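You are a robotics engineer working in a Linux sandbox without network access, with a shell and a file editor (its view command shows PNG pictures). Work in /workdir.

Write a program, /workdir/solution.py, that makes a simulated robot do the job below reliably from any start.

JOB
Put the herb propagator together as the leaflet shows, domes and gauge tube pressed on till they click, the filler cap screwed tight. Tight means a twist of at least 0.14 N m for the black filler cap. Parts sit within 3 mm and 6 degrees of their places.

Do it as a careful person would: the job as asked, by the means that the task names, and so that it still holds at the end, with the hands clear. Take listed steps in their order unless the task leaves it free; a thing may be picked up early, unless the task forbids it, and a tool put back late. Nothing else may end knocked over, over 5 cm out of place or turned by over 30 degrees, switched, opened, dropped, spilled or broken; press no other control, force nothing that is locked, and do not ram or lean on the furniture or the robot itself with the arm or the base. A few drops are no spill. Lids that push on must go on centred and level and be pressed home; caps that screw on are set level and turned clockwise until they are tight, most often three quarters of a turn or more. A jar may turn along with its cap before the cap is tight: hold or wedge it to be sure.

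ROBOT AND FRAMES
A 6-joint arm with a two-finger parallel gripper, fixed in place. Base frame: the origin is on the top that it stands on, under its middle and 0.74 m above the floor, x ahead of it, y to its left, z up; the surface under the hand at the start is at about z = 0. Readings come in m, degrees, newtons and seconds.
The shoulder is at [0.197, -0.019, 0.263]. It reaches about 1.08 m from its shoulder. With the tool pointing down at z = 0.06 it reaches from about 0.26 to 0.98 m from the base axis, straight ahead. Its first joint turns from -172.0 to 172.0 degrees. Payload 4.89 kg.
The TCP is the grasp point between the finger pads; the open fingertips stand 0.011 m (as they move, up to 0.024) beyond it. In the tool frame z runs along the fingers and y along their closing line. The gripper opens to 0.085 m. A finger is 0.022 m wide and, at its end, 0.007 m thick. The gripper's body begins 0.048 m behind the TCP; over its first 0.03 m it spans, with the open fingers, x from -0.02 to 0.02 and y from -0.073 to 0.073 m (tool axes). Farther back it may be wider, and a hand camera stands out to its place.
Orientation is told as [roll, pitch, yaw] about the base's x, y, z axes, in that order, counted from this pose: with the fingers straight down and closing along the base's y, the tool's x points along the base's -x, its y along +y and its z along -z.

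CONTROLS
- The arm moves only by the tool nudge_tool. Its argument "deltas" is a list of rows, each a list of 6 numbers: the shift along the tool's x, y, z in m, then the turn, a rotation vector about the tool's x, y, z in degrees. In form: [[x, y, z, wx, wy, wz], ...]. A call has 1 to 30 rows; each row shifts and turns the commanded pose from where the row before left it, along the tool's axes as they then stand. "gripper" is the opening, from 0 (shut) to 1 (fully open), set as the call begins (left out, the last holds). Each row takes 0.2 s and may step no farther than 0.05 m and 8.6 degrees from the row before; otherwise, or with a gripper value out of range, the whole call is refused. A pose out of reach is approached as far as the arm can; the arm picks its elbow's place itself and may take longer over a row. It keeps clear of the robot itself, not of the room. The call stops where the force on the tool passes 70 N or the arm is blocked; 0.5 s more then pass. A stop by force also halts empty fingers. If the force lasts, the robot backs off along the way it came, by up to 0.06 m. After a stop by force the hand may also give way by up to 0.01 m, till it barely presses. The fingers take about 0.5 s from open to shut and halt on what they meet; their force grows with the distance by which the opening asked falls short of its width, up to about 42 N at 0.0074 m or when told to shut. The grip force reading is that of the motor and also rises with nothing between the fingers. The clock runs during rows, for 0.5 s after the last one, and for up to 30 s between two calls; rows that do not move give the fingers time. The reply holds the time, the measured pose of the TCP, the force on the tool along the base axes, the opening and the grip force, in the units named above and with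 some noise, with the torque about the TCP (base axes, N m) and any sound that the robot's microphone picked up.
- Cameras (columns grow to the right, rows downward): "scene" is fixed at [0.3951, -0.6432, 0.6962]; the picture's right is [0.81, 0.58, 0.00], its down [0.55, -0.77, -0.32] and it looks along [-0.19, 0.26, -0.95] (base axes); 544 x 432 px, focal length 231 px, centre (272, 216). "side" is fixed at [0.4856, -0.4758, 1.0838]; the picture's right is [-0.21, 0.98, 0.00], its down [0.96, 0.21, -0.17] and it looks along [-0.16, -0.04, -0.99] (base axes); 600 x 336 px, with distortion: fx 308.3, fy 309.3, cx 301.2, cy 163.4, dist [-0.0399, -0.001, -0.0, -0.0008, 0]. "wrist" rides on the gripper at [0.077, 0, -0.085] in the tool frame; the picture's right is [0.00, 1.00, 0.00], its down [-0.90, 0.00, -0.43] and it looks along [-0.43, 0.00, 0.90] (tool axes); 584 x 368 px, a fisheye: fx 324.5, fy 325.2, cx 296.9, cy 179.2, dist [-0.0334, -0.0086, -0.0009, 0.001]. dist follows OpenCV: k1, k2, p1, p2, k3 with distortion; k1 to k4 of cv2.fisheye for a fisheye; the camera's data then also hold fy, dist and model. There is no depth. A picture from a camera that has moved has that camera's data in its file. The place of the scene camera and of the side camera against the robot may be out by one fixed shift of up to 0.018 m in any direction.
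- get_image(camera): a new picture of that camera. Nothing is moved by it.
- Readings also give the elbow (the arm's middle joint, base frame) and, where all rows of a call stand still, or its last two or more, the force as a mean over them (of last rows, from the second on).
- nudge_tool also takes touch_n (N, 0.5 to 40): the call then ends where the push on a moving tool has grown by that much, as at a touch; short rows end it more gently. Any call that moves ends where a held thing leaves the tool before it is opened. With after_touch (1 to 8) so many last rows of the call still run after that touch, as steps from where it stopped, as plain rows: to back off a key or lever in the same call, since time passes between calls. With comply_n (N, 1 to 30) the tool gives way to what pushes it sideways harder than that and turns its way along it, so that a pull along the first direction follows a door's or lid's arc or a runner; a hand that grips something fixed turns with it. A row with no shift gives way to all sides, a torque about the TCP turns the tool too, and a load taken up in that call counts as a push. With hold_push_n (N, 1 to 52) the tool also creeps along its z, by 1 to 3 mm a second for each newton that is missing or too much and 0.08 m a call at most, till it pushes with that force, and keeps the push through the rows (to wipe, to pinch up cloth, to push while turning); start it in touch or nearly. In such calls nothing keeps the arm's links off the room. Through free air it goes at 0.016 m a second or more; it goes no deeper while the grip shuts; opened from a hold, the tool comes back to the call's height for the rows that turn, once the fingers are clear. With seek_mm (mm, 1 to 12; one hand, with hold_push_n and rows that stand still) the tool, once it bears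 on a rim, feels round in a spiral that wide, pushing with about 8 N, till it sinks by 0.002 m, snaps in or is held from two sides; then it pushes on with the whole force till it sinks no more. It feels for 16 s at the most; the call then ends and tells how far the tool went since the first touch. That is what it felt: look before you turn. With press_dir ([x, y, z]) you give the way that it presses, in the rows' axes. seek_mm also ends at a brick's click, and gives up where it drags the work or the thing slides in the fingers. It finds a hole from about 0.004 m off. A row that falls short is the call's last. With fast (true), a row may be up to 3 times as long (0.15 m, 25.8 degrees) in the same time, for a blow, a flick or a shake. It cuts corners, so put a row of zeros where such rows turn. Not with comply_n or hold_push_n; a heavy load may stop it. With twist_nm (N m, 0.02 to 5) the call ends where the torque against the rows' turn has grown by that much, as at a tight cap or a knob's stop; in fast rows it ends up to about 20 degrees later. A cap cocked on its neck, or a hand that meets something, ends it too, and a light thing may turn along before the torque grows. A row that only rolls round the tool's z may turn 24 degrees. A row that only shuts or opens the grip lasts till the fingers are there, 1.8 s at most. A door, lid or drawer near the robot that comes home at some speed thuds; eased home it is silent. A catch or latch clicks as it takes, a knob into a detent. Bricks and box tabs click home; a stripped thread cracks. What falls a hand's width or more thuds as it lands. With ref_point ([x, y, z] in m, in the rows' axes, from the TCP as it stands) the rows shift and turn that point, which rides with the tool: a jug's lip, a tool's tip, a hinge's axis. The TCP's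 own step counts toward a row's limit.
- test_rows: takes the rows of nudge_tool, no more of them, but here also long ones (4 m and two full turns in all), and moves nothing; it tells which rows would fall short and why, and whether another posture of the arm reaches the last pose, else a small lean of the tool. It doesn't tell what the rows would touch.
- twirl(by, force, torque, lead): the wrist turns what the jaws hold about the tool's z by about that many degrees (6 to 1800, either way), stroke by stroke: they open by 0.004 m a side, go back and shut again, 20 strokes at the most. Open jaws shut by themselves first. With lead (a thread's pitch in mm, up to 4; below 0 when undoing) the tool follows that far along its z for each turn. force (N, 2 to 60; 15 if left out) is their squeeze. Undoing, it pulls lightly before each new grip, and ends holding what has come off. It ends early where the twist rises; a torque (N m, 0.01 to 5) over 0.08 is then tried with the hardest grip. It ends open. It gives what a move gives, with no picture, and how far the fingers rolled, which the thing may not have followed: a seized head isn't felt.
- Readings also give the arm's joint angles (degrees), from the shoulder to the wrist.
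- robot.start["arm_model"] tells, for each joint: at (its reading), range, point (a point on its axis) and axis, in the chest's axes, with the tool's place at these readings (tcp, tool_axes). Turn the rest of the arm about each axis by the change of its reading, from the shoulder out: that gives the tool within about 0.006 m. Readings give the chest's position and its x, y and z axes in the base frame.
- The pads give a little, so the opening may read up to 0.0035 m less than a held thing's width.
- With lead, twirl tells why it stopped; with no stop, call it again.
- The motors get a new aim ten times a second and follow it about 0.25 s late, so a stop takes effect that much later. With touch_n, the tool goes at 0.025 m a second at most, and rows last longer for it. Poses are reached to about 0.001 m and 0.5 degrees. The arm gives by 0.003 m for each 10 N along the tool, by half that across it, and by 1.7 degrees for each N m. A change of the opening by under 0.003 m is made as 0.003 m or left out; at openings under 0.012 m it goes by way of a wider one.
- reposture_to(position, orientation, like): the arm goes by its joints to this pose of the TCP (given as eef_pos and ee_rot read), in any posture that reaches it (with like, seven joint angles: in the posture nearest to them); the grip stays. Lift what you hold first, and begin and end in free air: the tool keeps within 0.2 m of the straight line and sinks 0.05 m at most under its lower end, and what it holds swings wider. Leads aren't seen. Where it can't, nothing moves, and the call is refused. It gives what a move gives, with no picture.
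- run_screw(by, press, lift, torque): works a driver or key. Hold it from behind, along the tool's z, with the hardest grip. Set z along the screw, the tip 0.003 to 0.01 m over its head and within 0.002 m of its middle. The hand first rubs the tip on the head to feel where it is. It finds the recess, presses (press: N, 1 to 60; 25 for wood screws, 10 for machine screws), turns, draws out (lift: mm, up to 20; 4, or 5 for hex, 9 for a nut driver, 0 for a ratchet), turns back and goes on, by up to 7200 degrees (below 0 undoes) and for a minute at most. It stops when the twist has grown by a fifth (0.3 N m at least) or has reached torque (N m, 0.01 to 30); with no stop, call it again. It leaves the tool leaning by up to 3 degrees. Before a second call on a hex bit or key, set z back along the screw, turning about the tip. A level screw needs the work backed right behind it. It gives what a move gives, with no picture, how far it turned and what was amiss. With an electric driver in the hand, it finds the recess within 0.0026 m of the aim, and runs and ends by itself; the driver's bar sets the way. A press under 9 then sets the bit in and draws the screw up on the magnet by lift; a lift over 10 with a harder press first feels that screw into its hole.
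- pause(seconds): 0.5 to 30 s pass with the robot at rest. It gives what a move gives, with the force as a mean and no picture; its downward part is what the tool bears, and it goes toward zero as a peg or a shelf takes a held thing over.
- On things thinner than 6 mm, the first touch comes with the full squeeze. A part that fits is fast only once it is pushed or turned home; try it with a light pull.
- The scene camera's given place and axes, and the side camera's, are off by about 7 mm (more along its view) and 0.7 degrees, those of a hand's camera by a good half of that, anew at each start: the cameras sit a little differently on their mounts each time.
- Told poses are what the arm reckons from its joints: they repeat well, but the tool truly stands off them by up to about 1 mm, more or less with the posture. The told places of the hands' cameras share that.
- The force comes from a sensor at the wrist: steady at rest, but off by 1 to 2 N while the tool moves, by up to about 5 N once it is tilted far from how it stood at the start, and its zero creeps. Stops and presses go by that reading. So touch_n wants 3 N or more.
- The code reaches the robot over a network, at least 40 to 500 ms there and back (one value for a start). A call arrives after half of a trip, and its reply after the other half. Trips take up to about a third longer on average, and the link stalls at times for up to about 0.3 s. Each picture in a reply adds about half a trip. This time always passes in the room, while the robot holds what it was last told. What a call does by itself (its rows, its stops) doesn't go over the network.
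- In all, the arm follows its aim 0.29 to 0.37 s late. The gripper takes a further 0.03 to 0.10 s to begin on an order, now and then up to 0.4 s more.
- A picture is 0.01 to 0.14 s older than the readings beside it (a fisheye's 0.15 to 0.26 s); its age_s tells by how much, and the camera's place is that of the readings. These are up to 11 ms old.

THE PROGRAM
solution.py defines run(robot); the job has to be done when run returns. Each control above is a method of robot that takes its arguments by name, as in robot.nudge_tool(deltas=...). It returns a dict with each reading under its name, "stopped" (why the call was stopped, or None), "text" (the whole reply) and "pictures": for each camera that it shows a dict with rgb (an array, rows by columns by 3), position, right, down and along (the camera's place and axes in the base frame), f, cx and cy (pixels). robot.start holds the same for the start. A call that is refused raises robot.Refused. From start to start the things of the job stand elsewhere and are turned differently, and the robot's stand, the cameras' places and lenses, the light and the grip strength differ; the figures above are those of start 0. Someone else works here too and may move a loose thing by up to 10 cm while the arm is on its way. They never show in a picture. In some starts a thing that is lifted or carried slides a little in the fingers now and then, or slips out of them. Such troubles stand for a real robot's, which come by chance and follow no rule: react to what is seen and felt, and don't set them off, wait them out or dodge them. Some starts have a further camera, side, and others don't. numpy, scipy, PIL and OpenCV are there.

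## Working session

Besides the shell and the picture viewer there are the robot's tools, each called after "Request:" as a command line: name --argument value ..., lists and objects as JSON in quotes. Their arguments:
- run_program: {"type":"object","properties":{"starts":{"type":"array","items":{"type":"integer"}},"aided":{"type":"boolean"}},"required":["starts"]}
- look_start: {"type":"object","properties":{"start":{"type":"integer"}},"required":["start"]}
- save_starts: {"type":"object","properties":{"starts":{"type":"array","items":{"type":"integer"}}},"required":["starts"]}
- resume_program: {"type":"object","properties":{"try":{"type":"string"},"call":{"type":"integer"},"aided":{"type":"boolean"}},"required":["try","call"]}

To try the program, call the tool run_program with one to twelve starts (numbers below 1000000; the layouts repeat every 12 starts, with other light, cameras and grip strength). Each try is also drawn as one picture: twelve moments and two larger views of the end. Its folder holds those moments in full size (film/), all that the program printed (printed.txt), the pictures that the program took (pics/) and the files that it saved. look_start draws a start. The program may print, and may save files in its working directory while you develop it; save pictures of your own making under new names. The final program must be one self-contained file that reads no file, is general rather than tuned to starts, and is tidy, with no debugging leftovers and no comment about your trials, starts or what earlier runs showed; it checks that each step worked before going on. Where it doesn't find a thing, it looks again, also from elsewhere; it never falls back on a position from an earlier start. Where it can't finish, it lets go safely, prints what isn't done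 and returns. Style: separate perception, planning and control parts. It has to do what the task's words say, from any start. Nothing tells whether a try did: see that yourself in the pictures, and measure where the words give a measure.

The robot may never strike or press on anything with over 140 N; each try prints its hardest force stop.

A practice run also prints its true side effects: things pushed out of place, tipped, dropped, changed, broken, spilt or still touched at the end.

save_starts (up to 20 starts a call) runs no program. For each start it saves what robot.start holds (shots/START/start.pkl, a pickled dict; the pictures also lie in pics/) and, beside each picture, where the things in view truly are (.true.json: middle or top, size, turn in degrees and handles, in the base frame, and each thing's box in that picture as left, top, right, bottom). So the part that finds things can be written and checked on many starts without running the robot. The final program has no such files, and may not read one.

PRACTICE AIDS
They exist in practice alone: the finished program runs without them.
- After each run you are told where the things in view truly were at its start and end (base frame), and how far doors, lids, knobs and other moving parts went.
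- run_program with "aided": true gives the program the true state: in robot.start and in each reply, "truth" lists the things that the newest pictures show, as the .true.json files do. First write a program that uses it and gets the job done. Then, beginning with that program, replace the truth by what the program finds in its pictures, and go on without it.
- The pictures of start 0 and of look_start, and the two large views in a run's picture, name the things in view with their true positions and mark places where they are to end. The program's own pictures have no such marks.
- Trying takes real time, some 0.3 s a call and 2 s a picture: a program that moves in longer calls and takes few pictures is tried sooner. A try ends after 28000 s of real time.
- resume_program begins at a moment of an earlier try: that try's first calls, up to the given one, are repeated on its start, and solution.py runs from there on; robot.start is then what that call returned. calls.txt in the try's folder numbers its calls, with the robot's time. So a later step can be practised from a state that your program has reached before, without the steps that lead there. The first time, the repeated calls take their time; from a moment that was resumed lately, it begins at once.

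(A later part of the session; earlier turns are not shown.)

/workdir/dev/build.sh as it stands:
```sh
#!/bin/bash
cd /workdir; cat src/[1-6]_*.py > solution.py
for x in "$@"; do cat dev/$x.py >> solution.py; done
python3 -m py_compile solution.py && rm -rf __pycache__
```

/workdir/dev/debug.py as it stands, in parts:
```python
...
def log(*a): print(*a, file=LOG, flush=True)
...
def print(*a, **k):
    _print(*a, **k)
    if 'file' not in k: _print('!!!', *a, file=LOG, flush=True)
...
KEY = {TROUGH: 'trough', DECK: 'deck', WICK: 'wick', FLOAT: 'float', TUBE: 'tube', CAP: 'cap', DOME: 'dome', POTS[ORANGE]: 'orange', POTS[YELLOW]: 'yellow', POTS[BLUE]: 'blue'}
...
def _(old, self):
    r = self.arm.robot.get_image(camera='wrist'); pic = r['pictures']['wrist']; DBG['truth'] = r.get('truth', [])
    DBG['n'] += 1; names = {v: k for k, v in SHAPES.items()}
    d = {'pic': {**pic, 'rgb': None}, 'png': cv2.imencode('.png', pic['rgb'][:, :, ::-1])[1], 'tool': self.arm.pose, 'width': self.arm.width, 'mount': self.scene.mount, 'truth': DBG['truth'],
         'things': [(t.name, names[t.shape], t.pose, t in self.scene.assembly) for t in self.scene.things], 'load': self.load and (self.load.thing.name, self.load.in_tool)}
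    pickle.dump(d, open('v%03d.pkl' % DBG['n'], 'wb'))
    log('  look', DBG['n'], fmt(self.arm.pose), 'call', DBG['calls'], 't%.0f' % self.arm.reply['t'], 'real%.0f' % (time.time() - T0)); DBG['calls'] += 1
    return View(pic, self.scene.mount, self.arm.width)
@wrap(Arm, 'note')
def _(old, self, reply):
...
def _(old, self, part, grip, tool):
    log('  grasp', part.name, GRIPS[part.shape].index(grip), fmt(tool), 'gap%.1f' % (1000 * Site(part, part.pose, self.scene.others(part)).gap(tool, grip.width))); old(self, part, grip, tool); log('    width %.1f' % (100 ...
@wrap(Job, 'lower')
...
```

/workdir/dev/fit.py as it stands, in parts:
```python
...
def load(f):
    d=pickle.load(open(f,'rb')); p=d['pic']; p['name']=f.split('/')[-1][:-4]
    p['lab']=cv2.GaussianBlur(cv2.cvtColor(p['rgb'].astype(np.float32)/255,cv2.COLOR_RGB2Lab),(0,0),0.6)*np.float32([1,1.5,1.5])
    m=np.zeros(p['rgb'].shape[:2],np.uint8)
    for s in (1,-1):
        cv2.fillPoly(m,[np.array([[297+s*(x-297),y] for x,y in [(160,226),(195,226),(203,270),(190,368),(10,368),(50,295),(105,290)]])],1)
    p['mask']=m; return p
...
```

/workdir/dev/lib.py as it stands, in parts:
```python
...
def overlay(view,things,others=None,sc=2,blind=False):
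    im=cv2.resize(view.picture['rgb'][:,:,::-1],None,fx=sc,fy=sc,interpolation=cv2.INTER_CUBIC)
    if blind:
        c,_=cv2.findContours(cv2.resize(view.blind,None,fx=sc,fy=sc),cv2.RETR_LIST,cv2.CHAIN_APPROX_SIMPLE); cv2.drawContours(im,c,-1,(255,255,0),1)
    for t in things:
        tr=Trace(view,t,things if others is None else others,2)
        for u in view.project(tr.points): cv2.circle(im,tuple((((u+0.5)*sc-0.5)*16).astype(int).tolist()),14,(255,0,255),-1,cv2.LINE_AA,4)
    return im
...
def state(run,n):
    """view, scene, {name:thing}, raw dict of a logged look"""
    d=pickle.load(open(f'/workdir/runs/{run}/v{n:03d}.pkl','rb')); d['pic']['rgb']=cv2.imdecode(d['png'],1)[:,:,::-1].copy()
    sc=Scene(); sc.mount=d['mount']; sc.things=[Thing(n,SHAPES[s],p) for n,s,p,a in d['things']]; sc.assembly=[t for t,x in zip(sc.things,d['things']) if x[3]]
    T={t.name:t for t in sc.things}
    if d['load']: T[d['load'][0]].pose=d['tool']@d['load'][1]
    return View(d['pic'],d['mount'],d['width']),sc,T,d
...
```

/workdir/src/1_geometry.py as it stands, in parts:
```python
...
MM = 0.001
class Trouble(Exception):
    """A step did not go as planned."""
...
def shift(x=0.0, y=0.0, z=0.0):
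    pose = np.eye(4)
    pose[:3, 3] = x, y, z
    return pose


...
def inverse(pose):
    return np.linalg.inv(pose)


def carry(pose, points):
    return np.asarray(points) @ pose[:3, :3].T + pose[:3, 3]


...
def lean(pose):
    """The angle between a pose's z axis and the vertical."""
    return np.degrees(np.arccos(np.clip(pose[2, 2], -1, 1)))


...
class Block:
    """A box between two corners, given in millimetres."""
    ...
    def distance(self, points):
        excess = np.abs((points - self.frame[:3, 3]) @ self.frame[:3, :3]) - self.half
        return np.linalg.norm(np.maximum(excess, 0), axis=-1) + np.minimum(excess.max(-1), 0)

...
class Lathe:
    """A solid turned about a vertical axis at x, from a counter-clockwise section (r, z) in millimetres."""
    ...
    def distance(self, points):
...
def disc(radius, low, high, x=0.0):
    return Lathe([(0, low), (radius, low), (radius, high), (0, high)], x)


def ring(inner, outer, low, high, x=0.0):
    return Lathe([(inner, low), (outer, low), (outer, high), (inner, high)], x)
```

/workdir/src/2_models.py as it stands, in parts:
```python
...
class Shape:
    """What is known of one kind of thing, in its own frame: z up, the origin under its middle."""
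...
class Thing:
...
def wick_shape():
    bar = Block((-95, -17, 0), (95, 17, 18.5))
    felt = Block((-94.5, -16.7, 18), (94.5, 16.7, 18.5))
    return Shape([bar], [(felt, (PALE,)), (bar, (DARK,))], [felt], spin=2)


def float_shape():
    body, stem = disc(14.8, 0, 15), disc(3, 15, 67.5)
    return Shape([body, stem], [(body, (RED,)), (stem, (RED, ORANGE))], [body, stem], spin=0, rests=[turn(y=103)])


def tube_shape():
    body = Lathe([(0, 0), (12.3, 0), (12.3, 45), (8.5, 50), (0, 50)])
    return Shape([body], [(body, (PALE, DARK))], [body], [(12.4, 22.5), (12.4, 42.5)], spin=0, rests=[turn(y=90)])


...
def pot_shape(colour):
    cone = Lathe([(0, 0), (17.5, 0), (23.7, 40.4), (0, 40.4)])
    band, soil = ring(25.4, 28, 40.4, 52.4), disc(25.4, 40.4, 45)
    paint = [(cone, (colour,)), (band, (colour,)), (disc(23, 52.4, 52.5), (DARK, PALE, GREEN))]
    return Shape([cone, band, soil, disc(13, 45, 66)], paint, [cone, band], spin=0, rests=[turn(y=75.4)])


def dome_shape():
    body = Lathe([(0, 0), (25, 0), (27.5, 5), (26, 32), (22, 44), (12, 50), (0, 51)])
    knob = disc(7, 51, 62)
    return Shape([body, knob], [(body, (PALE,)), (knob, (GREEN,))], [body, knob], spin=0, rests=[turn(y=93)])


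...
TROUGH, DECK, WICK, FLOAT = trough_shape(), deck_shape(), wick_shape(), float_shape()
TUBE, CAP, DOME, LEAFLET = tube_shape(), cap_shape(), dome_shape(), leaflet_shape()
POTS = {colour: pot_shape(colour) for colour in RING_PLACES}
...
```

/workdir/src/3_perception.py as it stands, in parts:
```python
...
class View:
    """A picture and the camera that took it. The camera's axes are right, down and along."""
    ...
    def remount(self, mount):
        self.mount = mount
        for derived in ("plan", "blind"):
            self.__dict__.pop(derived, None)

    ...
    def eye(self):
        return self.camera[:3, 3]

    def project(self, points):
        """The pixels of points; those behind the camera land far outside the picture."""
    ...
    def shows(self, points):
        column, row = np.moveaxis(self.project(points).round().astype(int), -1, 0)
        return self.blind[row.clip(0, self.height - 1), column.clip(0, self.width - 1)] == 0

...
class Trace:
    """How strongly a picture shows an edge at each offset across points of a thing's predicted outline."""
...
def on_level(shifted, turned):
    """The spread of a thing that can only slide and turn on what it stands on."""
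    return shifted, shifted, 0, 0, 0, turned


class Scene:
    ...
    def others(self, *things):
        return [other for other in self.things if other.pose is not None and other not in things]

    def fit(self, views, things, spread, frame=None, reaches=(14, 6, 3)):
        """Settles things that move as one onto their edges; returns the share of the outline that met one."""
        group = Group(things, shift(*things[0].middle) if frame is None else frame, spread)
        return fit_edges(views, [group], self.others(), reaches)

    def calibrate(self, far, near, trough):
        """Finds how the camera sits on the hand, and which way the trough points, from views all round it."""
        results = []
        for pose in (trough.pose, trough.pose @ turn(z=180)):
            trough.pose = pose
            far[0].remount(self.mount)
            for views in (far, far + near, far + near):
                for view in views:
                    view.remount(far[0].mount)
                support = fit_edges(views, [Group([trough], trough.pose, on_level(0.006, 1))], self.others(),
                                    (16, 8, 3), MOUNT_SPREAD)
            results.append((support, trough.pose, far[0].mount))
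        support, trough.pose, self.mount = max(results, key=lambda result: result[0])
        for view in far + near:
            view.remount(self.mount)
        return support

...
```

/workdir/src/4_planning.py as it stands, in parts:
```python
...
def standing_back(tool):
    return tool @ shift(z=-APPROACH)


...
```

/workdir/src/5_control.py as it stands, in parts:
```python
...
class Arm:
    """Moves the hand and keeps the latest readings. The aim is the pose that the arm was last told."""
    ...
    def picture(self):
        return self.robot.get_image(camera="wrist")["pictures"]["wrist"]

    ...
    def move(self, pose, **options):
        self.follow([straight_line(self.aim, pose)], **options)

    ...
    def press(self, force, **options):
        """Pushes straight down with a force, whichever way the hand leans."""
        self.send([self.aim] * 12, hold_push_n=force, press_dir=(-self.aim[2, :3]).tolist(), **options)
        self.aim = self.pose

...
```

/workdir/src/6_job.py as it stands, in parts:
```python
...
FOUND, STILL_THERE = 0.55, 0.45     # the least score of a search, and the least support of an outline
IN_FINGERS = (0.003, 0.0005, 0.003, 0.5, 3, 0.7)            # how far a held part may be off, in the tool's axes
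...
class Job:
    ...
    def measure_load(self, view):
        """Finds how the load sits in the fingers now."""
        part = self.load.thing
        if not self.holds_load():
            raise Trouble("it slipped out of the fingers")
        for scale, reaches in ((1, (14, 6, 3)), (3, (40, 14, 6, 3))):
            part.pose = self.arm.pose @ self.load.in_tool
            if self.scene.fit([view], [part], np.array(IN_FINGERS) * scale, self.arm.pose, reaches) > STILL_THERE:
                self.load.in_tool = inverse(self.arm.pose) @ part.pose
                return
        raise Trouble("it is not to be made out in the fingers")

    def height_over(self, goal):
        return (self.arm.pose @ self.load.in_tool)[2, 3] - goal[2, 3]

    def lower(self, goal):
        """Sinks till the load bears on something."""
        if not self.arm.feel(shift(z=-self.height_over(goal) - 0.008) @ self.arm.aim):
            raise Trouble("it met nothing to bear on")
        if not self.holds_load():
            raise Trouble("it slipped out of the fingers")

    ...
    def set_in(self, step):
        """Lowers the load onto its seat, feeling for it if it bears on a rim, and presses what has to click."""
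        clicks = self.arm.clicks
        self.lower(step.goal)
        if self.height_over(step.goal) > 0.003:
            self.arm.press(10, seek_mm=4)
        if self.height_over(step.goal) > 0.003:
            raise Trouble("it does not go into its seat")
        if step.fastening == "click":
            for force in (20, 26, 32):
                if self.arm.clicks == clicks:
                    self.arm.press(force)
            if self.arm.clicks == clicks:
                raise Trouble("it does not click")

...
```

View /tmp/a.png

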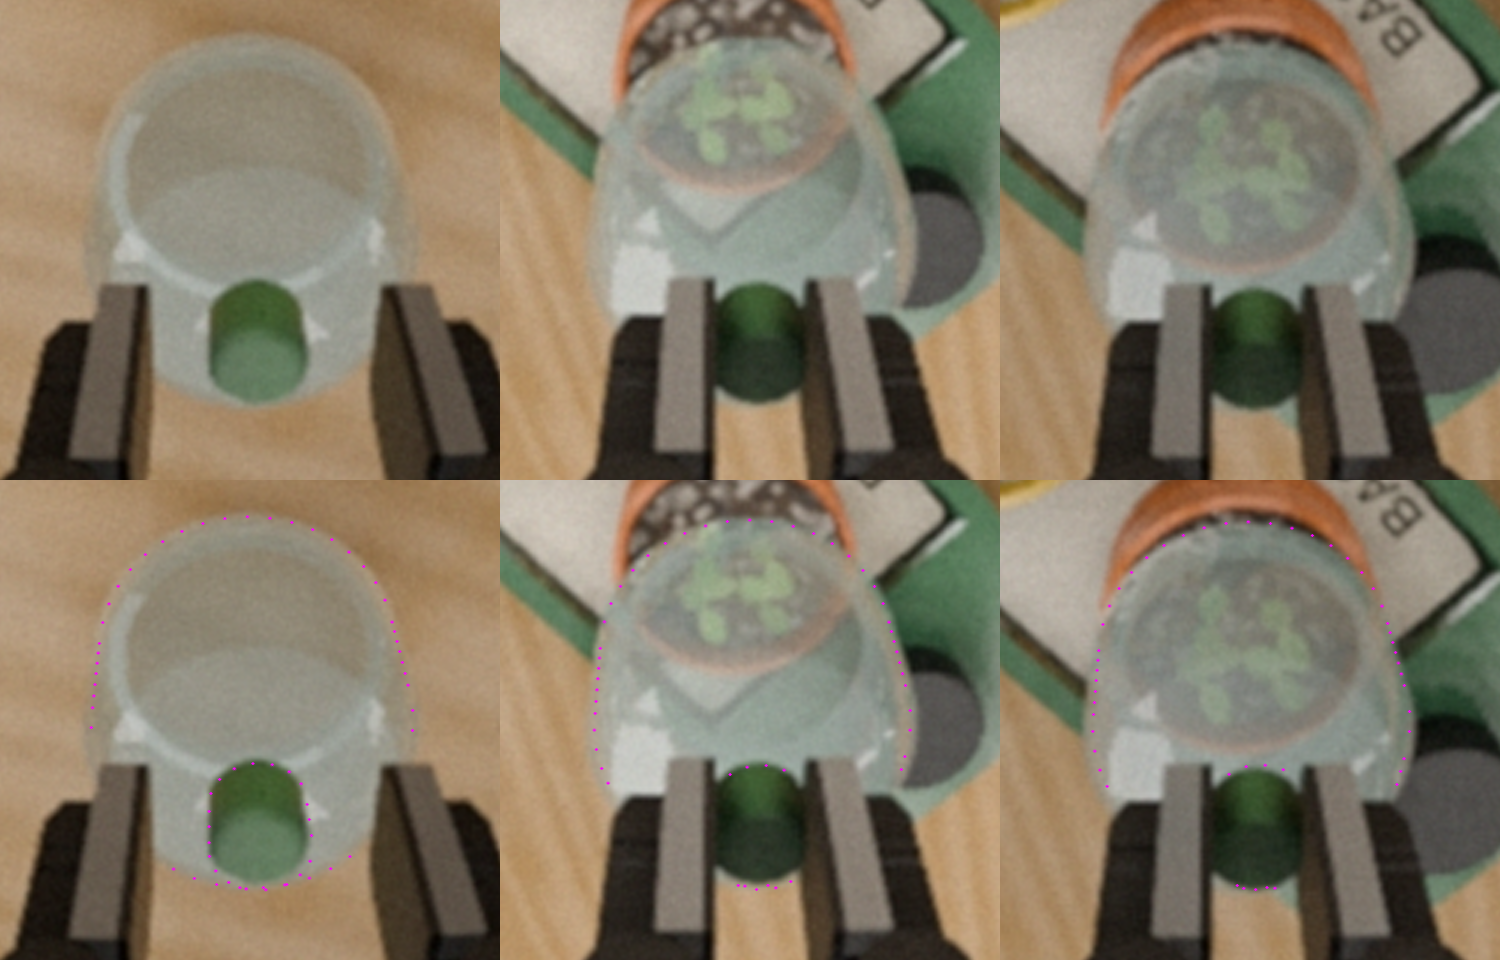

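```bash
cd /workdir && cat > dev/t.py <<'EOF'
exec(open('dev/lib.py').read())
run='016_start6'
c=[]
for n in range(1,107):
    v,sc,T,d=state(run,n)
    if n<9: v.remount(state(run,9)[1].mount)
    for x in d['truth']:
        if 'dome' in x['name'] and x['tilt']==0 and x['centre'][2]<.035:
            p=np.array(x['centre']); 
            if v.shows(p+np.array([[0,0,.035],[0,0,-.035],[.03,0,0],[-.03,0,0],[0,.03,0],[0,-.03,0]])).all():
                w=v.eye-p; c.append((np.degrees(np.arctan2(np.hypot(*w[:2]),w[2])),np.linalg.norm(w),n,p,v))
c=[x for x in c if x[1]<.27]; c.sort(key=lambda x:-x[0]); ims=[]
for a,dist,n,p,v in c[:4]:
    t=Thing('d',DOME,shift(*(p-[0,0,.031]))); u=v.project(t.middle).astype(int); print(a,dist,n)
    A=cv2.resize(v.picture['rgb'][:,:,::-1],None,fx=4,fy=4,interpolation=cv2.INTER_CUBIC); b=overlay(v,[t],[t],4)
    pad=lambda i:cv2.copyMakeBorder(i,300,300,300,300,0)[u[1]*4+300-240:u[1]*4+300+240,u[0]*4+300-240:u[0]*4+300+240]
    ims.append(np.vstack([pad(A),pad(b)]))
cv2.imwrite('/tmp/a.png',np.hstack(ims))
EOF
python3 dev/t.py
```

```text
61.934870642129994 0.2570778362429424 33
46.51127331300971 0.21900286162011603 40
33.7195292964914 0.16137393727454286 70
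31.655485466391212 0.2180576469352311 31
```

View /tmp/a.png

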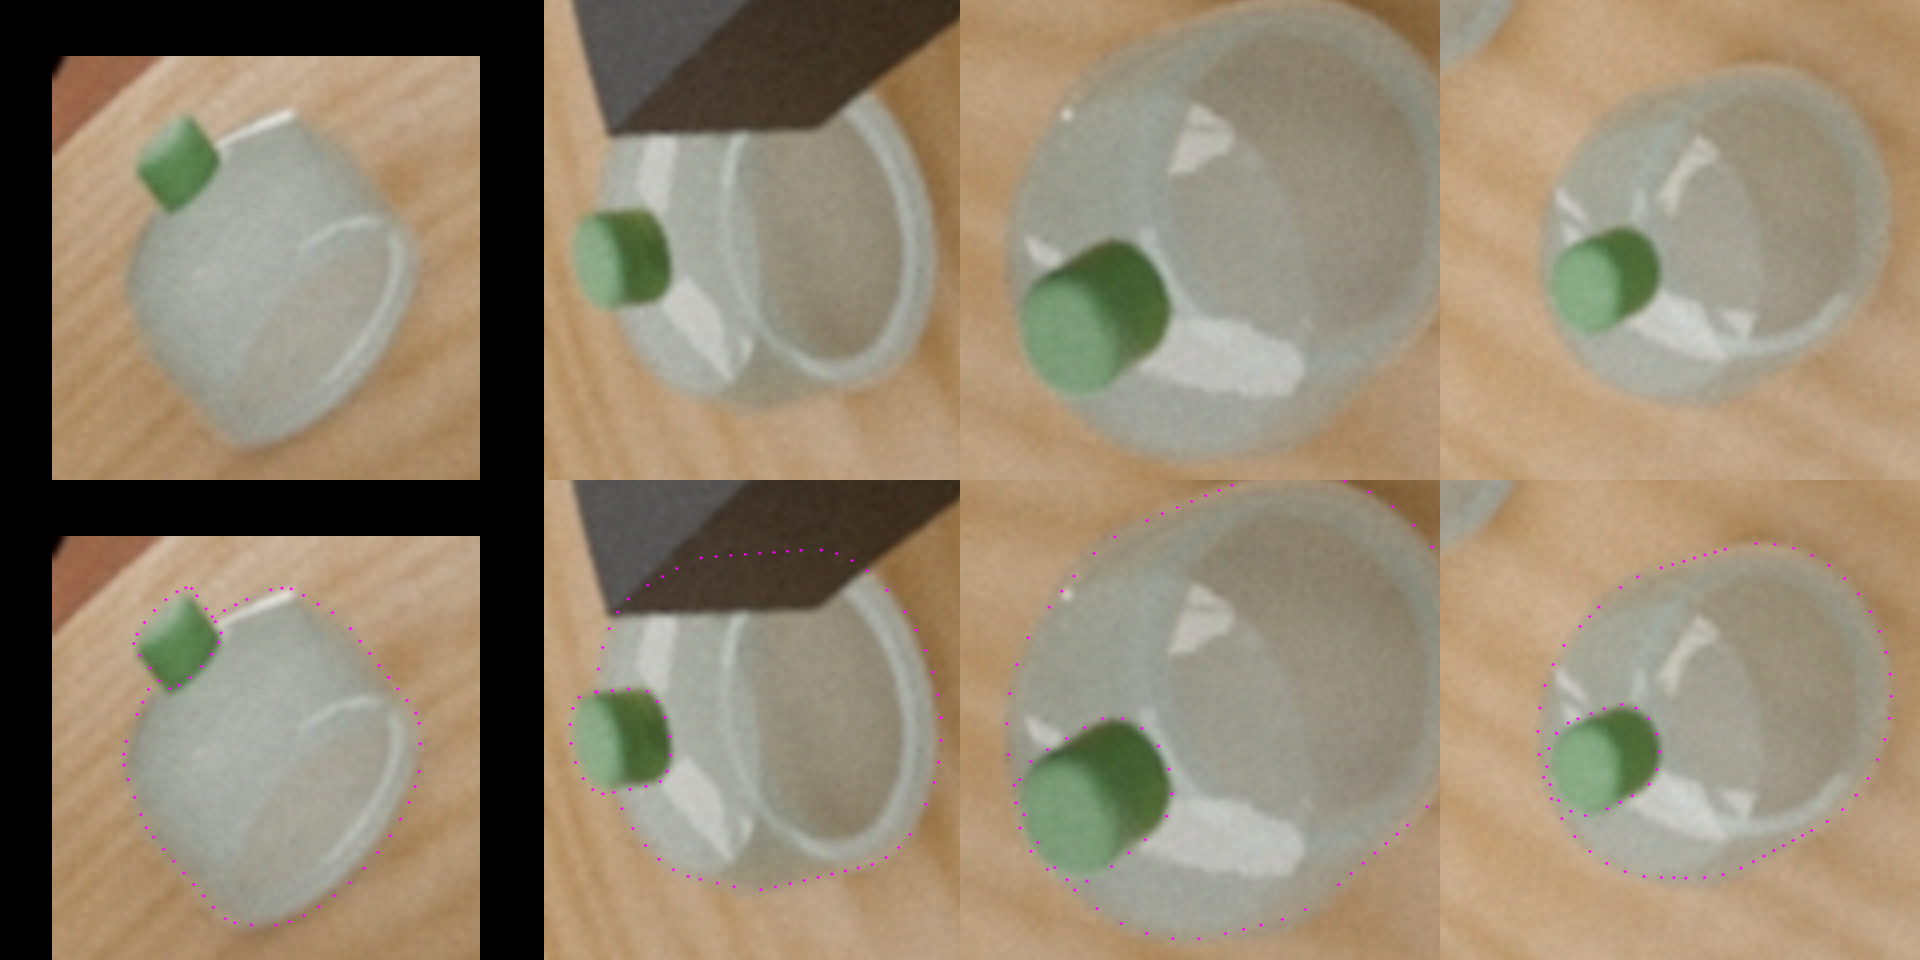

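```bash
cd /workdir && cat > dev/shapefit.py <<'EOF'
exec(open('dev/lib.py').read())
def dome(p):
    b=Lathe([(0,0),(p[0],0),(p[1],p[2]),(p[3],p[4]),(p[5],p[6]),(0,p[6]+.01)]); k=Lathe([(0,p[6]),(p[7],p[6]),(p[7],p[8]),(p[9],62),(0,62)])
    return Shape([b,k],[],[b,k],spin=0)
def pot(p):
    c=Lathe([(0,0),(p[0],0),(p[1],p[2]),(0,p[2])]); b=ring(p[3],p[4],p[2],p[5])
    return Shape([c,b,disc(p[3],p[2],45),disc(13,45,66)],[],[c,b],spin=0)
def cap(p):
    b=Lathe([(0,0),(p[0],0),(p[1],p[2]),(p[3],p[4]),(0,p[4])]); return Shape([b],[],[b],spin=0)
def flo(p):
    b=Lathe([(0,0),(p[0],0),(p[1],p[2]),(0,p[2])]); s=disc(p[3],p[2],p[4]); return Shape([b,s],[],[b,s],spin=0)
def tube(p):
    b=Lathe([(0,0),(p[0],0),(p[0],p[1]),(p[2],p[3]),(0,p[3])]); return Shape([b],[],[b],[(p[0]+.1,p[4]),(p[0]+.1,p[5])],spin=0)
def wick(p):
    return Shape([Block((-95,-17,0),(95,17,p[2]))],[],[Block((-p[0],-p[1],p[2]-.5),(p[0],p[1],p[2]))],spin=2)
def deck(p):
    pl=Block((-p[0],-p[1],0),(p[0],p[1],p[2])); r=[ring(p[3],p[4],p[2],p[5],x) for x in p[6:9]]
    return Shape([pl,ring(6,8.8,5.6,16,106.5),*r],[],[pl,*r])
def trough(p):
    b=Block((-p[0],-p[1],0),(p[0],p[1],p[2])); n=ring(p[3],p[4],p[2],p[5],p[6]); return Shape(TROUGH.solids[:-1]+[n],[],[b,n])
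SETS={'dome':(dome,[25,27.5,5,27,39,7,51,7,61,6],lambda s:s is DOME),'pot':(pot,[17.5,23.7,40.4,25.4,28,52.4],lambda s:s in POTS.values()),
 'cap':(cap,[17.8,17.8,15,17,16],lambda s:s is CAP),'float':(flo,[14.8,14.8,15,3,67.5],lambda s:s is FLOAT),'tube':(tube,[12.3,45,8.5,50,22.5,42.5],lambda s:s is TUBE),
 'wick':(wick,[94.5,16.7,18.5],lambda s:s is WICK),'deck':(deck,[137,42.5,5.6,24.1,27.6,19,-100.5,-28.5,43.5],lambda s:s is DECK),'trough':(trough,[175,52.5,56.6,10.8,14,70.2,-140],lambda s:s is TROUGH)}
kind=sys.argv[1]; make,p,want=SETS[kind]; data=[]
for run in sys.argv[2:]:
  for f in sorted(glob.glob(f'runs/{run}/v*.pkl')):
    v,sc,T,d=state(run,int(f[-7:-4]))
    if np.allclose(v.mount,np.eye(4)): continue
    for t in sc.others():
        if want(t.shape) and not(d['load'] and d['load'][0]==t.name) and np.linalg.norm(t.middle-v.eye)<.27 and (t not in sc.assembly or kind in('trough','deck','tube')):
            if v.shows(carry(t.pose,t.shape.surface)).mean()>(.7 if t.shape.radius<.07 else .4):
                ob=[o for o in sc.others(t) if o.distance(np.linspace(v.eye,t.middle,9),1).min()<t.shape.radius]
                if sc.fit([v],[t],on_level(.002,1))>.45: data.append((v,t.pose,ob))
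data=[data[i] for i in np.random.default_rng(0).permutation(len(data))[:30]]; print(kind,len(data))
G=np.array(list(product(np.arange(-1,1.01,.2)*MM,repeat=2)))
def score(p):
    sh=make(p); tot=[]
    for v,pose,ob in data:
        t=Thing('',sh,pose); tr=Trace(v,t,ob,6)
        if len(tr.points)<8: continue
        x=((G@tr.gradient[:,:2].T-tr.offsets[0])/.5).clip(0,len(tr.offsets)-1.001); i=x.astype(int); r=np.arange(len(tr.points))
        s=tr.strength/(tr.strength.max(1,keepdims=True)+3)
        tot.append((s[r,i]*(1-(x-i))+s[r,i+1]*(x-i)).mean(1).max())
    return np.mean(tot)
p=np.array(p,float); best=score(p); print('start',best)
for st in (1,.5,.25,.12):
    for rep in range(3):
        imp=False
        for i in range(len(p)):
            for sg in (1,-1):
                q=p.copy(); q[i]+=sg*st; s=score(q)
                if s>best+3e-4: best,p,imp=s,q,True; break
        if not imp: break
print(kind,'%.3f'%best,p.round(2))
EOF
(for k in dome cap float wick; do python3 dev/shapefit.py $k 016_start6; done) > /tmp/o1 2>&1 &
(for k in pot tube deck trough; do timeout 250 python3 dev/shapefit.py $k 016_start6; done) > /tmp/o2 2>&1; wait; cat /tmp/o1 /tmp/o2
```

```text
dome 30
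start 0.6830821701314025
dome 0.765 [22.5  27.75  5.75 26.25 37.    6.   51.    6.75 60.25  6.25]
cap 4
start 0.8760563439419833
cap 0.888 [17.3 17.8 16.  17.  16. ]
float 4
start 0.8014213910311879
float 0.847 [14.8  14.8  14.75  2.75 65.25]
wick 4
start 0.8068470238448473
wick 0.863 [95.25 16.32 18.38]
pot 13
start 0.7533144747130242
pot 0.762 [17.75 24.7  39.9  25.15 28.   52.4 ]
tube 29
start 0.6291386869524339
tube 0.647 [12.3 46.5  9.5 50.  22.5 42.5]
deck 30
start 0.8580052900837263
deck 0.859 [ 136.75   42.5     5.6    24.1    27.6    19.   -100.5   -28.5    43.5 ]
trough 30
start 0.8802813064190403
trough 0.880 [ 175.    52.5   56.6   10.8   14.    70.2 -140. ]
```

```bash
cd /workdir && python3 - <<'EOF'
s=open('src/2_models.py').read()
def rep(a,b):
    global s
    assert s.count(a)==1,a
    s=s.replace(a,b)
rep("Lathe([(0, 0), (25, 0), (27.5, 5), (26, 32), (22, 44), (12, 50), (0, 51)])","Lathe([(0, 0), (23, 0), (27.8, 5.7), (26.3, 37), (6, 51), (0, 51)])")
rep("knob = disc(7, 51, 62)","knob = Lathe([(0, 51), (6.8, 51), (6.8, 60.3), (6.2, 62), (0, 62)])")
rep("disc(14.8, 0, 15), disc(3, 15, 67.5)","disc(14.8, 0, 14.8), disc(2.9, 14.8, 66)")
rep("Block((-94.5, -16.7, 18), (94.5, 16.7, 18.5))","Block((-95, -16.4, 18), (95, 16.4, 18.4))")
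rep("(12.3, 45), (8.5, 50)","(12.3, 46), (9.2, 50)")
rep("(17.5, 0), (23.7, 40.4)","(17.7, 0), (24.3, 40.4)")
open('src/2_models.py','w').write(s)
s=open('src/6_job.py').read()
rep('''        for scale, reaches in ((1, (14, 6, 3)), (3, (40, 14, 6, 3))):
            part.pose = self.arm.pose @ self.load.in_tool
            if self.scene.fit([view], [part], np.array(IN_FINGERS) * scale, self.arm.pose, reaches) > STILL_THERE:
                self.load.in_tool = inverse(self.arm.pose) @ part.pose
                return
        raise Trouble("it is not to be made out in the fingers")''','''        results = []
        for scale, reaches, handicap in ((0.12, (3, 3), 0), (1, (14, 6, 3), 0.15), (3, (40, 14, 6, 3), 0.25)):
            part.pose = self.arm.pose @ self.load.in_tool
            spread = np.maximum(np.array(IN_FINGERS) * scale, (0, 0.0004, 0, 0, 0, 0))
            results.append((self.scene.fit([view], [part], spread, self.arm.pose, reaches) - handicap, part.pose))
        support, part.pose = max(results, key=lambda result: result[0])
        if support < 0.35:
            raise Trouble("it is not to be made out in the fingers")
        self.load.in_tool = inverse(self.arm.pose) @ part.pose''')
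rep('''        self.lower(step.goal)
        if self.height_over(step.goal) > 0.003:
            self.arm.press(10, seek_mm=4)
        if self.height_over(step.goal) > 0.003:
''','''        self.lower(step.goal)
        if self.height_over(step.goal) > 0.003 and self.arm.clicks == clicks:
            self.arm.press(10, seek_mm=4)
        if self.height_over(step.goal) > 0.003 and self.arm.clicks == clicks:
''')
open('src/6_job.py','w').write(s)
s=open('dev/debug.py').read()
rep('''    return View(pic, self.scene.mount, self.arm.width)
''','''    if self.load and DBG['truth']:
        th = Thing('', self.load.thing.shape, self.arm.pose @ DBG['grasped']); c = [t for t in DBG['truth'] if KEY[th.shape] in t['name']]
        if c:
            t = min(c, key=lambda t: np.linalg.norm(th.middle - t['centre']))
            log('    INHAND', self.load.thing.name, 'moved(tool)', ((t['centre'] - th.middle) @ self.arm.pose[:3, :3] * 1000).round(1), 'tilt %d vs %.0f' % (t['tilt'], lean(th.pose)), 'w%.1f' % (1000 * self.arm.width))
    return View(pic, self.scene.mount, self.arm.width)
''')
rep("log('    width %.1f' % (1000 * self.arm.width))","log('    width %.1f' % (1000 * self.arm.width)); DBG['grasped'] = self.load.in_tool")
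open('dev/debug.py','w').write(s)
EOF
dev/build.sh debug
```

```text
(no output)
```

Request:
run_program --starts '[9,10,1,2]' --aided true

```text
start 9: the program ran to its end; ended at 508 s after 236 calls; force stops 0; side effects: none; picture: runs/017_start9/film.png
truly, at the start (base frame, m): green herb trough middle [0.285, -0.52, 0.035], turned 90.0 degrees; felt wick bar middle [0.048, -0.813, 0.009], turned -167.0 degrees; red float middle [0.173, -0.3, 0.034], turned -130.0 degrees; cream pot deck middle [0.163, -0.594, 0.01], turned 91.0 degrees; orange basil pot middle [0.425, -0.513, 0.033], turned 91.0 degrees; yellow thyme pot middle [0.44, -0.632, 0.033], turned -140.0 degrees; blue mint pot middle [0.288, -0.762, 0.033], turned -110.0 degrees; clear dome middle [0.424, -0.278, 0.031], turned 111.0 degrees; clear dome middle [0.143, -0.386, 0.031], turned -14.0 degrees; clear dome middle [0.403, -0.382, 0.031], turned -104.0 degrees; clear gauge tube middle [0.257, -0.06, 0.013], turned 94.0 degrees; black filler cap middle [0.303, -0.227, 0.008], turned 175.0 degrees
truly, at the end (base frame, m): green herb trough middle [0.285, -0.52, 0.035], turned 90.0 degrees; felt wick bar middle [0.285, -0.519, 0.015], turned -91.0 degrees; red float middle [0.286, -0.385, 0.04], turned -130.0 degrees; cream pot deck middle [0.285, -0.492, 0.056], turned 90.0 degrees; orange basil pot middle [0.283, -0.593, 0.058], turned 74.0 degrees; yellow thyme pot middle [0.285, -0.521, 0.058], turned -141.0 degrees; blue mint pot middle [0.286, -0.45, 0.058], turned -95.0 degrees; clear dome middle [0.285, -0.521, 0.103], turned 96.0 degrees; clear dome middle [0.283, -0.593, 0.103], turned 15.0 degrees; clear dome middle [0.286, -0.45, 0.103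], turned -119.0 degrees; clear gauge tube middle [0.286, -0.386, 0.076], turned 92.0 degrees; black filler cap middle [0.284, -0.66, 0.065], turned -18.0 degrees; herb propagator leaflet middle [-0.064, -0.52, 0.133], turned 90.0 degrees
The propagator is put together.

start 10: the program ran to its end; ended at 564 s after 246 calls; force stops 0; side effects: none; picture: runs/017_start10/film.png
truly, at the start (base frame, m): green herb trough middle [0.385, -0.563, 0.035], turned 20.0 degrees; felt wick bar middle [0.154, -0.771, 0.009], turned 86.0 degrees; red float middle [0.242, -0.28, 0.034], turned -169.0 degrees; cream pot deck middle [0.143, -0.46, 0.01], turned 89.0 degrees; orange basil pot middle [0.282, -0.732, 0.033], turned 152.0 degrees; yellow thyme pot middle [0.32, -0.873, 0.033], turned 3.0 degrees; blue mint pot middle [0.41, -0.753, 0.033], turned -2.0 degrees; clear dome middle [0.199, -0.123, 0.031], turned -135.0 degrees; clear dome middle [0.437, -0.398, 0.031], turned -164.0 degrees; clear dome middle [0.413, -0.083, 0.031], turned 77.0 degrees; clear gauge tube middle [0.362, -0.288, 0.013], turned 179.0 degrees; black filler cap middle [0.288, -0.374, 0.008], turned -149.0 degrees; herb propagator leaflet middle [-0.025, -0.465, 0.133], turned 89.0 degrees
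truly, at the end (base frame, m): green herb trough middle [0.385, -0.562, 0.035], turned 20.0 degrees; felt wick bar middle [0.385, -0.562, 0.015], turned 20.0 degrees; red float middle [0.512, -0.516, 0.04], turned -165.0 degrees; cream pot deck middle [0.411, -0.553, 0.056], turned 19.0 degrees; orange basil pot middle [0.316, -0.587, 0.058], turned 155.0 degrees; yellow thyme pot middle [0.385, -0.563, 0.058], turned 7.0 degrees; blue mint pot middle [0.452, -0.539, 0.058], turned 29.0 degrees; clear dome middle [0.452, -0.539, 0.103], turned -161.0 degrees; clear dome middle [0.316, -0.587, 0.103], turned -174.0 degrees; clear dome middle [0.385, -0.563, 0.103], turned 35.0 degrees; clear gauge tube middle [0.511, -0.517, 0.076], turned 155.0 degrees; black filler cap middle [0.253, -0.609, 0.065], turned 23.0 degrees
gauge tube: it is no longer where it was
The propagator is put together.

start 1: the program ran to its end; ended at 547 s after 263 calls; force stops 0; side effects: none; picture: runs/017_start1/film.png
truly, at the start (base frame, m): green herb trough middle [0.569, -0.219, 0.035], turned 179.0 degrees; felt wick bar middle [0.874, -0.411, 0.009], turned -84.0 degrees; red float middle [0.247, -0.036, 0.034], turned 143.0 degrees; cream pot deck middle [0.594, -0.361, 0.01], turned -9.0 degrees; orange basil pot middle [0.736, 0.019, 0.033], turned 166.0 degrees; yellow thyme pot middle [0.583, -0.036, 0.033], turned 55.0 degrees; blue mint pot middle [0.808, -0.243, 0.033], turned -23.0 degrees; clear dome middle [0.303, -0.215, 0.031], turned 91.0 degrees; clear dome middle [0.204, -0.202, 0.031], turned -34.0 degrees; clear dome middle [0.176, -0.371, 0.031], turned 80.0 degrees; clear gauge tube middle [0.342, -0.333, 0.013], turned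 -75.0 degrees; black filler cap middle [0.328, -0.137, 0.008], turned -74.0 degrees
truly, at the end (base frame, m): green herb trough middle [0.569, -0.219, 0.035], turned 179.0 degrees; felt wick bar middle [0.57, -0.219, 0.015], turned -1.0 degrees; red float middle [0.434, -0.217, 0.04], turned -157.0 degrees; cream pot deck middle [0.54, -0.219, 0.056], turned 179.0 degrees; orange basil pot middle [0.641, -0.222, 0.058], turned 152.0 degrees; yellow thyme pot middle [0.569, -0.22, 0.058], turned 39.0 degrees; blue mint pot middle [0.497, -0.219, 0.058], turned -39.0 degrees; clear dome middle [0.569, -0.22, 0.103], turned 119.0 degrees; clear dome middle [0.641, -0.222, 0.103], turned -20.0 degrees; clear dome middle [0.497, -0.219, 0.103], turned 124.0 degrees; clear gauge tube middle [0.433, -0.218, 0.076], turned 92.0 degrees; black filler cap middle [0.709, -0.221, 0.065], turned 137.0 degrees; herb propagator leaflet middle [0.52, -0.563, 0.133], turned -180.0 degrees
float: it is not to be made out in the fingers
The propagator is put together.

start 2: the program ran to its end; ended at 83 s after 33 calls; force stops 0; side effects: none; picture: runs/017_start2/film.png
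truly, at the start (base frame, m): green herb trough middle [0.145, 0.555, 0.035], turned 88.0 degrees; felt wick bar middle [-0.041, 0.275, 0.009], turned 102.0 degrees; red float middle [0.093, 0.773, 0.034], turned 158.0 degrees; cream pot deck middle [0.006, 0.531, 0.01], turned 80.0 degrees; orange basil pot middle [0.183, 0.298, 0.033], turned 104.0 degrees; yellow thyme pot middle [0.247, 0.161, 0.033], turned -100.0 degrees; blue mint pot middle [0.314, 0.408, 0.033], turned 93.0 degrees; clear dome middle [0.012, 0.804, 0.031], turned 168.0 degrees; clear dome middle [0.248, 0.696, 0.031], turned 177.0 degrees; clear dome middle [0.3, 0.601, 0.031], turned 100.0 degrees; clear gauge tube middle [0.092, 0.945, 0.013], turned -1.0 degrees; black filler cap middle [0.277, 0.777, 0.008], turned -114.0 degrees
truly, at the end (base frame, m): green herb trough middle [0.145, 0.555, 0.035], turned 88.0 degrees; felt wick bar middle [-0.036, 0.277, 0.009], turned 97.0 degrees; red float middle [0.093, 0.773, 0.034], turned 158.0 degrees; cream pot deck middle [0.006, 0.531, 0.01], turned 80.0 degrees; orange basil pot middle [0.183, 0.298, 0.033], turned 104.0 degrees; yellow thyme pot middle [0.247, 0.161, 0.033], turned -100.0 degrees; blue mint pot middle [0.314, 0.408, 0.033], turned 93.0 degrees; clear dome middle [0.012, 0.804, 0.031], turned 168.0 degrees; clear dome middle [0.248, 0.696, 0.031], turned 177.0 degrees; clear dome middle [0.3, 0.601, 0.031], turned 100.0 degrees; clear gauge tube middle [0.092, 0.945, 0.013], turned -1.0 degrees; black filler cap middle [0.277, 0.777, 0.008], turned -114.0 degrees; herb propagator leaflet middle [-0.211, 0.619, 0.133], turned 91.0 degrees
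wick bar: the arm stopped on its way (stopped in row 6: the held thing left the tool; the commanded pose is now the measured one)
wick bar: the arm stopped on its way (out of reach)
wick bar: the arm stopped on its way (out of reach)
wick bar: the arm stopped on its way (out of reach)
wick bar: the arm stopped on its way (out of reach)
wick bar: the arm stopped on its way (out of reach)
wick bar: the arm stopped on its way (out of reach)
wick bar: the arm stopped on its way (out of reach)
Stopped: the wick bar could not be fitted. Not done: wick bar, float, pot deck, gauge tube, filler cap, orange pot, yellow pot, blue pot, dome of the orange pot, dome of the yellow pot, dome of the blue pot.
```

```bash
cd /workdir && for s in 9 10 1; do echo "### $s"; grep -E "INHAND|bears|!!!|press|twirl" runs/017_start$s/log.txt | awk '{k=$1 $2 $3 $4; if (k!=p || $1!="INHAND") print; p=k}' | cut -c5-110; done; echo; sed -n '20,60p' runs/017_start2/log.txt | cut -c1-200; tail -12 runs/017_start2/calls.txt | cut -c1-250
```

```text
### 9
INHAND wick bar moved(tool) [-0.5 -1.1 -0.1] tilt 0 vs 0 w32.0
bears at -1.7
INHAND float moved(tool) [ 0.5 -0.8 -1.5] tilt 0 vs 0 w5.8
bears at -0.0
INHAND pot deck moved(tool) [-0.6  0.3 -0.2] tilt 1 vs 0 w28.1
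bears at 7.6
stop: stopped in row 12: it sank and bears again, or is held from two sides; the commanded pose  | heard N
press 10 {'seek_mm': 4} [-0.5 -2.1 -8.5] [-0.68, 0.04, 6.14]
INHAND gauge tube moved(tool) [ 0.5 -0.7 -0.1] tilt 0 vs 0 w24.8
bears at 0.6
INHAND filler cap moved(tool) [ 0.5 -0.2  0.1] tilt 1 vs 1 w35.6
bears at 0.2
twirl (527.0, True) (284.8 -659.9 85.7 | h72.9 lean0.5)
twirl (1.0, True) (284.8 -660.0 86.1 | h66.9 lean0.5)
INHAND orange pot moved(tool) [ 1.  -0.7 -0.5] tilt 0 vs 0 w55.4
bears at -0.1
INHAND yellow pot moved(tool) [ 0.8 -0.1  0.1] tilt 0 vs 0 w56.2
bears at 0.3
INHAND blue pot moved(tool) [-0.1 -0.5 -0.8] tilt 0 vs 0 w56.2
bears at -0.1
INHAND dome of the orange pot moved(tool) [-0.7 -0.7  0.4] tilt 0 vs 0 w13.7
bears at 1.8
press 20 {} [ 0.3  0.2 -1.5] [-0.52, 3.62, 17.48]
INHAND dome of the yellow pot moved(tool) [-0.6 -0.5 -0.1] tilt 0 vs 0 w13.7
bears at 1.7
press 20 {} [ 0.4 -0.3 -1.4] [-0.7, 3.78, 17.77]
INHAND dome of the blue pot moved(tool) [ 0.4 -1.   0.2] tilt 0 vs 0 w13.7
bears at 1.2
press 20 {} [-0.1 -0.1 -1.3] [-1.43, 4.15, 17.68]
The propagator is put together.
### 10
INHAND wick bar moved(tool) [-0.5 -0.1 -0.5] tilt 0 vs 0 w33.9
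bears at -1.9
INHAND float moved(tool) [ 0.9 -0.4 -1.2] tilt 0 vs 0 w6.0
bears at 0.3
INHAND pot deck moved(tool) [-0.1 -0.3 -0.1] tilt 0 vs 0 w27.9
bears at 7.9
stop: stopped in row 12: it sank and bears again, or is held from two sides; the commanded pose  | heard N
press 10 {'seek_mm': 4} [-2.6  1.5 -7.8] [-0.39, 1.61, 5.19]
gauge tube: it is no longer where it was
INHAND gauge tube moved(tool) [ 1.1 -0.2 -0. ] tilt 1 vs 0 w24.3
bears at 2.3
press 20 {} [-0.4  0.1 -1.6] [1.97, 2.25, 17.82]
INHAND filler cap moved(tool) [ 0.4 -0.4  0.7] tilt 0 vs 0 w35.7
bears at 0.6
twirl (535.0, True) (253.2 -610.4 85.3 | h90.9 lean1.1)
twirl (0.0, True) (253.1 -610.2 85.6 | h84.7 lean0.9)
INHAND orange pot moved(tool) [ 1.  -0.4 -0.7] tilt 1 vs 0 w55.5
bears at 0.4
INHAND yellow pot moved(tool) [ 1.2 -0.5 -0.7] tilt 0 vs 0 w54.9
bears at 0.0
INHAND blue pot moved(tool) [ 1.3 -0.7 -0.4] tilt 0 vs 0 w55.5
bears at 0.5
INHAND dome of the orange pot moved(tool) [ 0.8 -0.2  0.1] tilt 0 vs 1 w13.5
bears at 1.7
press 20 {} [ 0.2 -0.2 -1.6] [-1.12, 3.09, 17.4]
INHAND dome of the yellow pot moved(tool) [ 0.1 -0.4 -0.1] tilt 0 vs 0 w13.5
bears at 1.9
press 20 {} [-0.1 -0.2 -1.4] [-2.37, 4.07, 17.65]
INHAND dome of the blue pot moved(tool) [-0.2 -1.3  0.2] tilt 0 vs 0 w13.5
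bears at 1.7
press 20 {} [ 0.3 -0.5 -1.4] [-2.64, 3.81, 18.15]
The propagator is put together.
### 1
INHAND wick bar moved(tool) [0.9 0.1 0.2] tilt 0 vs 0 w31.8
bears at -1.6
INHAND float moved(tool) [ 0.6 -0.2 -1.1] tilt 0 vs 0 w5.9
float: it is not to be made out in the fingers
bears at 0.1
INHAND float moved(tool) [ 1.5  0.3 -1. ] tilt 0 vs 0 w5.9
bears at -0.2
INHAND pot deck moved(tool) [ 0.9 -0.9 -0.3] tilt 0 vs 0 w28.1
bears at -0.5
bears at -0.6
INHAND gauge tube moved(tool) [-0.3 -0.6 -0. ] tilt 1 vs 0 w24.4
bears at 1.6
press 20 {} [ 0.   0.3 -1.7] [-2.22, 1.05, 17.57]
INHAND filler cap moved(tool) [-0.   0.1  0.2] tilt 0 vs 1 w35.9
bears at 0.5
twirl (512.0, True) (710.1 -221.2 85.9 | h64.8 lean0.9)
twirl (1.0, True) (710.2 -221.1 86.2 | h56.6 lean0.7)
INHAND orange pot moved(tool) [ 0.7 -0.1 -0.3] tilt 0 vs 0 w55.9
bears at 0.2
INHAND yellow pot moved(tool) [ 1.3  0.5 -0.1] tilt 0 vs 0 w55.9
bears at 0.5
INHAND blue pot moved(tool) [ 0.3 -0.4  0.4] tilt 0 vs 0 w55.5
bears at 0.1
INHAND dome of the orange pot moved(tool) [0.4 0.1 0.1] tilt 0 vs 0 w13.3
bears at 2.6
press 20 {} [ 0.4  0.2 -1.3] [-1.92, 2.56, 17.73]
INHAND dome of the yellow pot moved(tool) [-0.3 -0.   0.3] tilt 0 vs 1 w13.7
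bears at 1.6
press 20 {} [ 0.6 -0.1 -1.6] [-1.71, 2.21, 17.76]
INHAND dome of the blue pot moved(tool) [ 1.3 -0.3  0.3] tilt 1 vs 0 w13.7
bears at 2.4
press 20 {} [-0.5 -0.1 -1.6] [-3.34, 2.94, 18.11]
The propagator is put together.

    search filler cap 0.76 (280.2 775.9 0.0 | h0.0 lean0.0) err[ 3.2 -1.1  0. ] tilt0 0.2s
== wick bar call 17
  look 9 (-62.1 278.1 124.2 | h179.7 lean0.1) call 18 t59 real49
    search wick bar 0.80 (-39.6 274.6 0.0 | h101.3 lean0.0) err[ 1.4 -0.4  0.3] tilt0 0.3s
  grasp wick bar 0 (-39.6 274.6 33.9 | h-78.7 lean0.0) gap10.5
  look 10 (-40.3 274.4 69.0 | h-78.9 lean0.2) call 21 t68 real52
    fit wick bar 1 0.87 [-0.76  0.01  0.    0.    0.   -0.09] err[ 0.6 -0.4  0.3] tilt0
  look 11 (-40.3 274.3 33.4 | h-78.9 lean0.2) call 23 t71 real54
    fit wick bar 1 0.66 [-0.18 -0.04  0.    0.    0.   -0.06] err[ 0.4 -0.5  0.3] tilt0
    width 32.0
    stop: stopped in row 6: the held thing left the tool; the commanded pose is now the measured one | heard None (-21.9 322.0 129.0 | h-80.7 lean0.2) [0.1, 0.0, 0.3] w0.0
!!! wick bar: the arm stopped on its way (stopped in row 6: the held thing left the tool; the commanded pose is now the measured one)
!!! wick bar: the arm stopped on its way (out of reach)
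!!! wick bar: the arm stopped on its way (out of reach)
!!! wick bar: the arm stopped on its way (out of reach)
!!! wick bar: the arm stopped on its way (out of reach)
!!! wick bar: the arm stopped on its way (out of reach)
!!! wick bar: the arm stopped on its way (out of reach)
!!! wick bar: the arm stopped on its way (out of reach)
!!! Stopped: the wick bar could not be fitted. Not done: wick bar, float, pot deck, gauge tube, filler cap, orange pot, yellow pot, blue pot, dome of the orange pot, dome of the yellow pot, dome of th
22 68.0 s get_image
23 70.8 s nudge_tool
24 70.9 s get_image
25 72.7 s nudge_tool
26 74.6 s nudge_tool
27 75.9 s nudge_tool
28 77.0 s nudge_tool
29 78.0 s nudge_tool
30 79.1 s nudge_tool
31 80.2 s nudge_tool
32 81.4 s nudge_tool
33 82.5 s nudge_tool
```

```bash
cd /workdir && cat > dev/probe.py <<'EOF'
def run(robot):
    print(robot.start['text'])
    arm=Arm(robot)
    try: arm.move(standing_back(arm.aim))
    except Trouble as t: print(t)
    print(arm.reply['text'])
    try: arm.move(standing_back(arm.aim),gripper=1.0)
    except Trouble as t: print(t)
    print(arm.reply['text'])
EOF
dev/build.sh probe; sed -n 26,30p runs/017_start2/calls.txt
```

```text
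26 74.6 s nudge_tool
27 75.9 s nudge_tool
28 77.0 s nudge_tool
29 78.0 s nudge_tool
30 79.1 s nudge_tool
```

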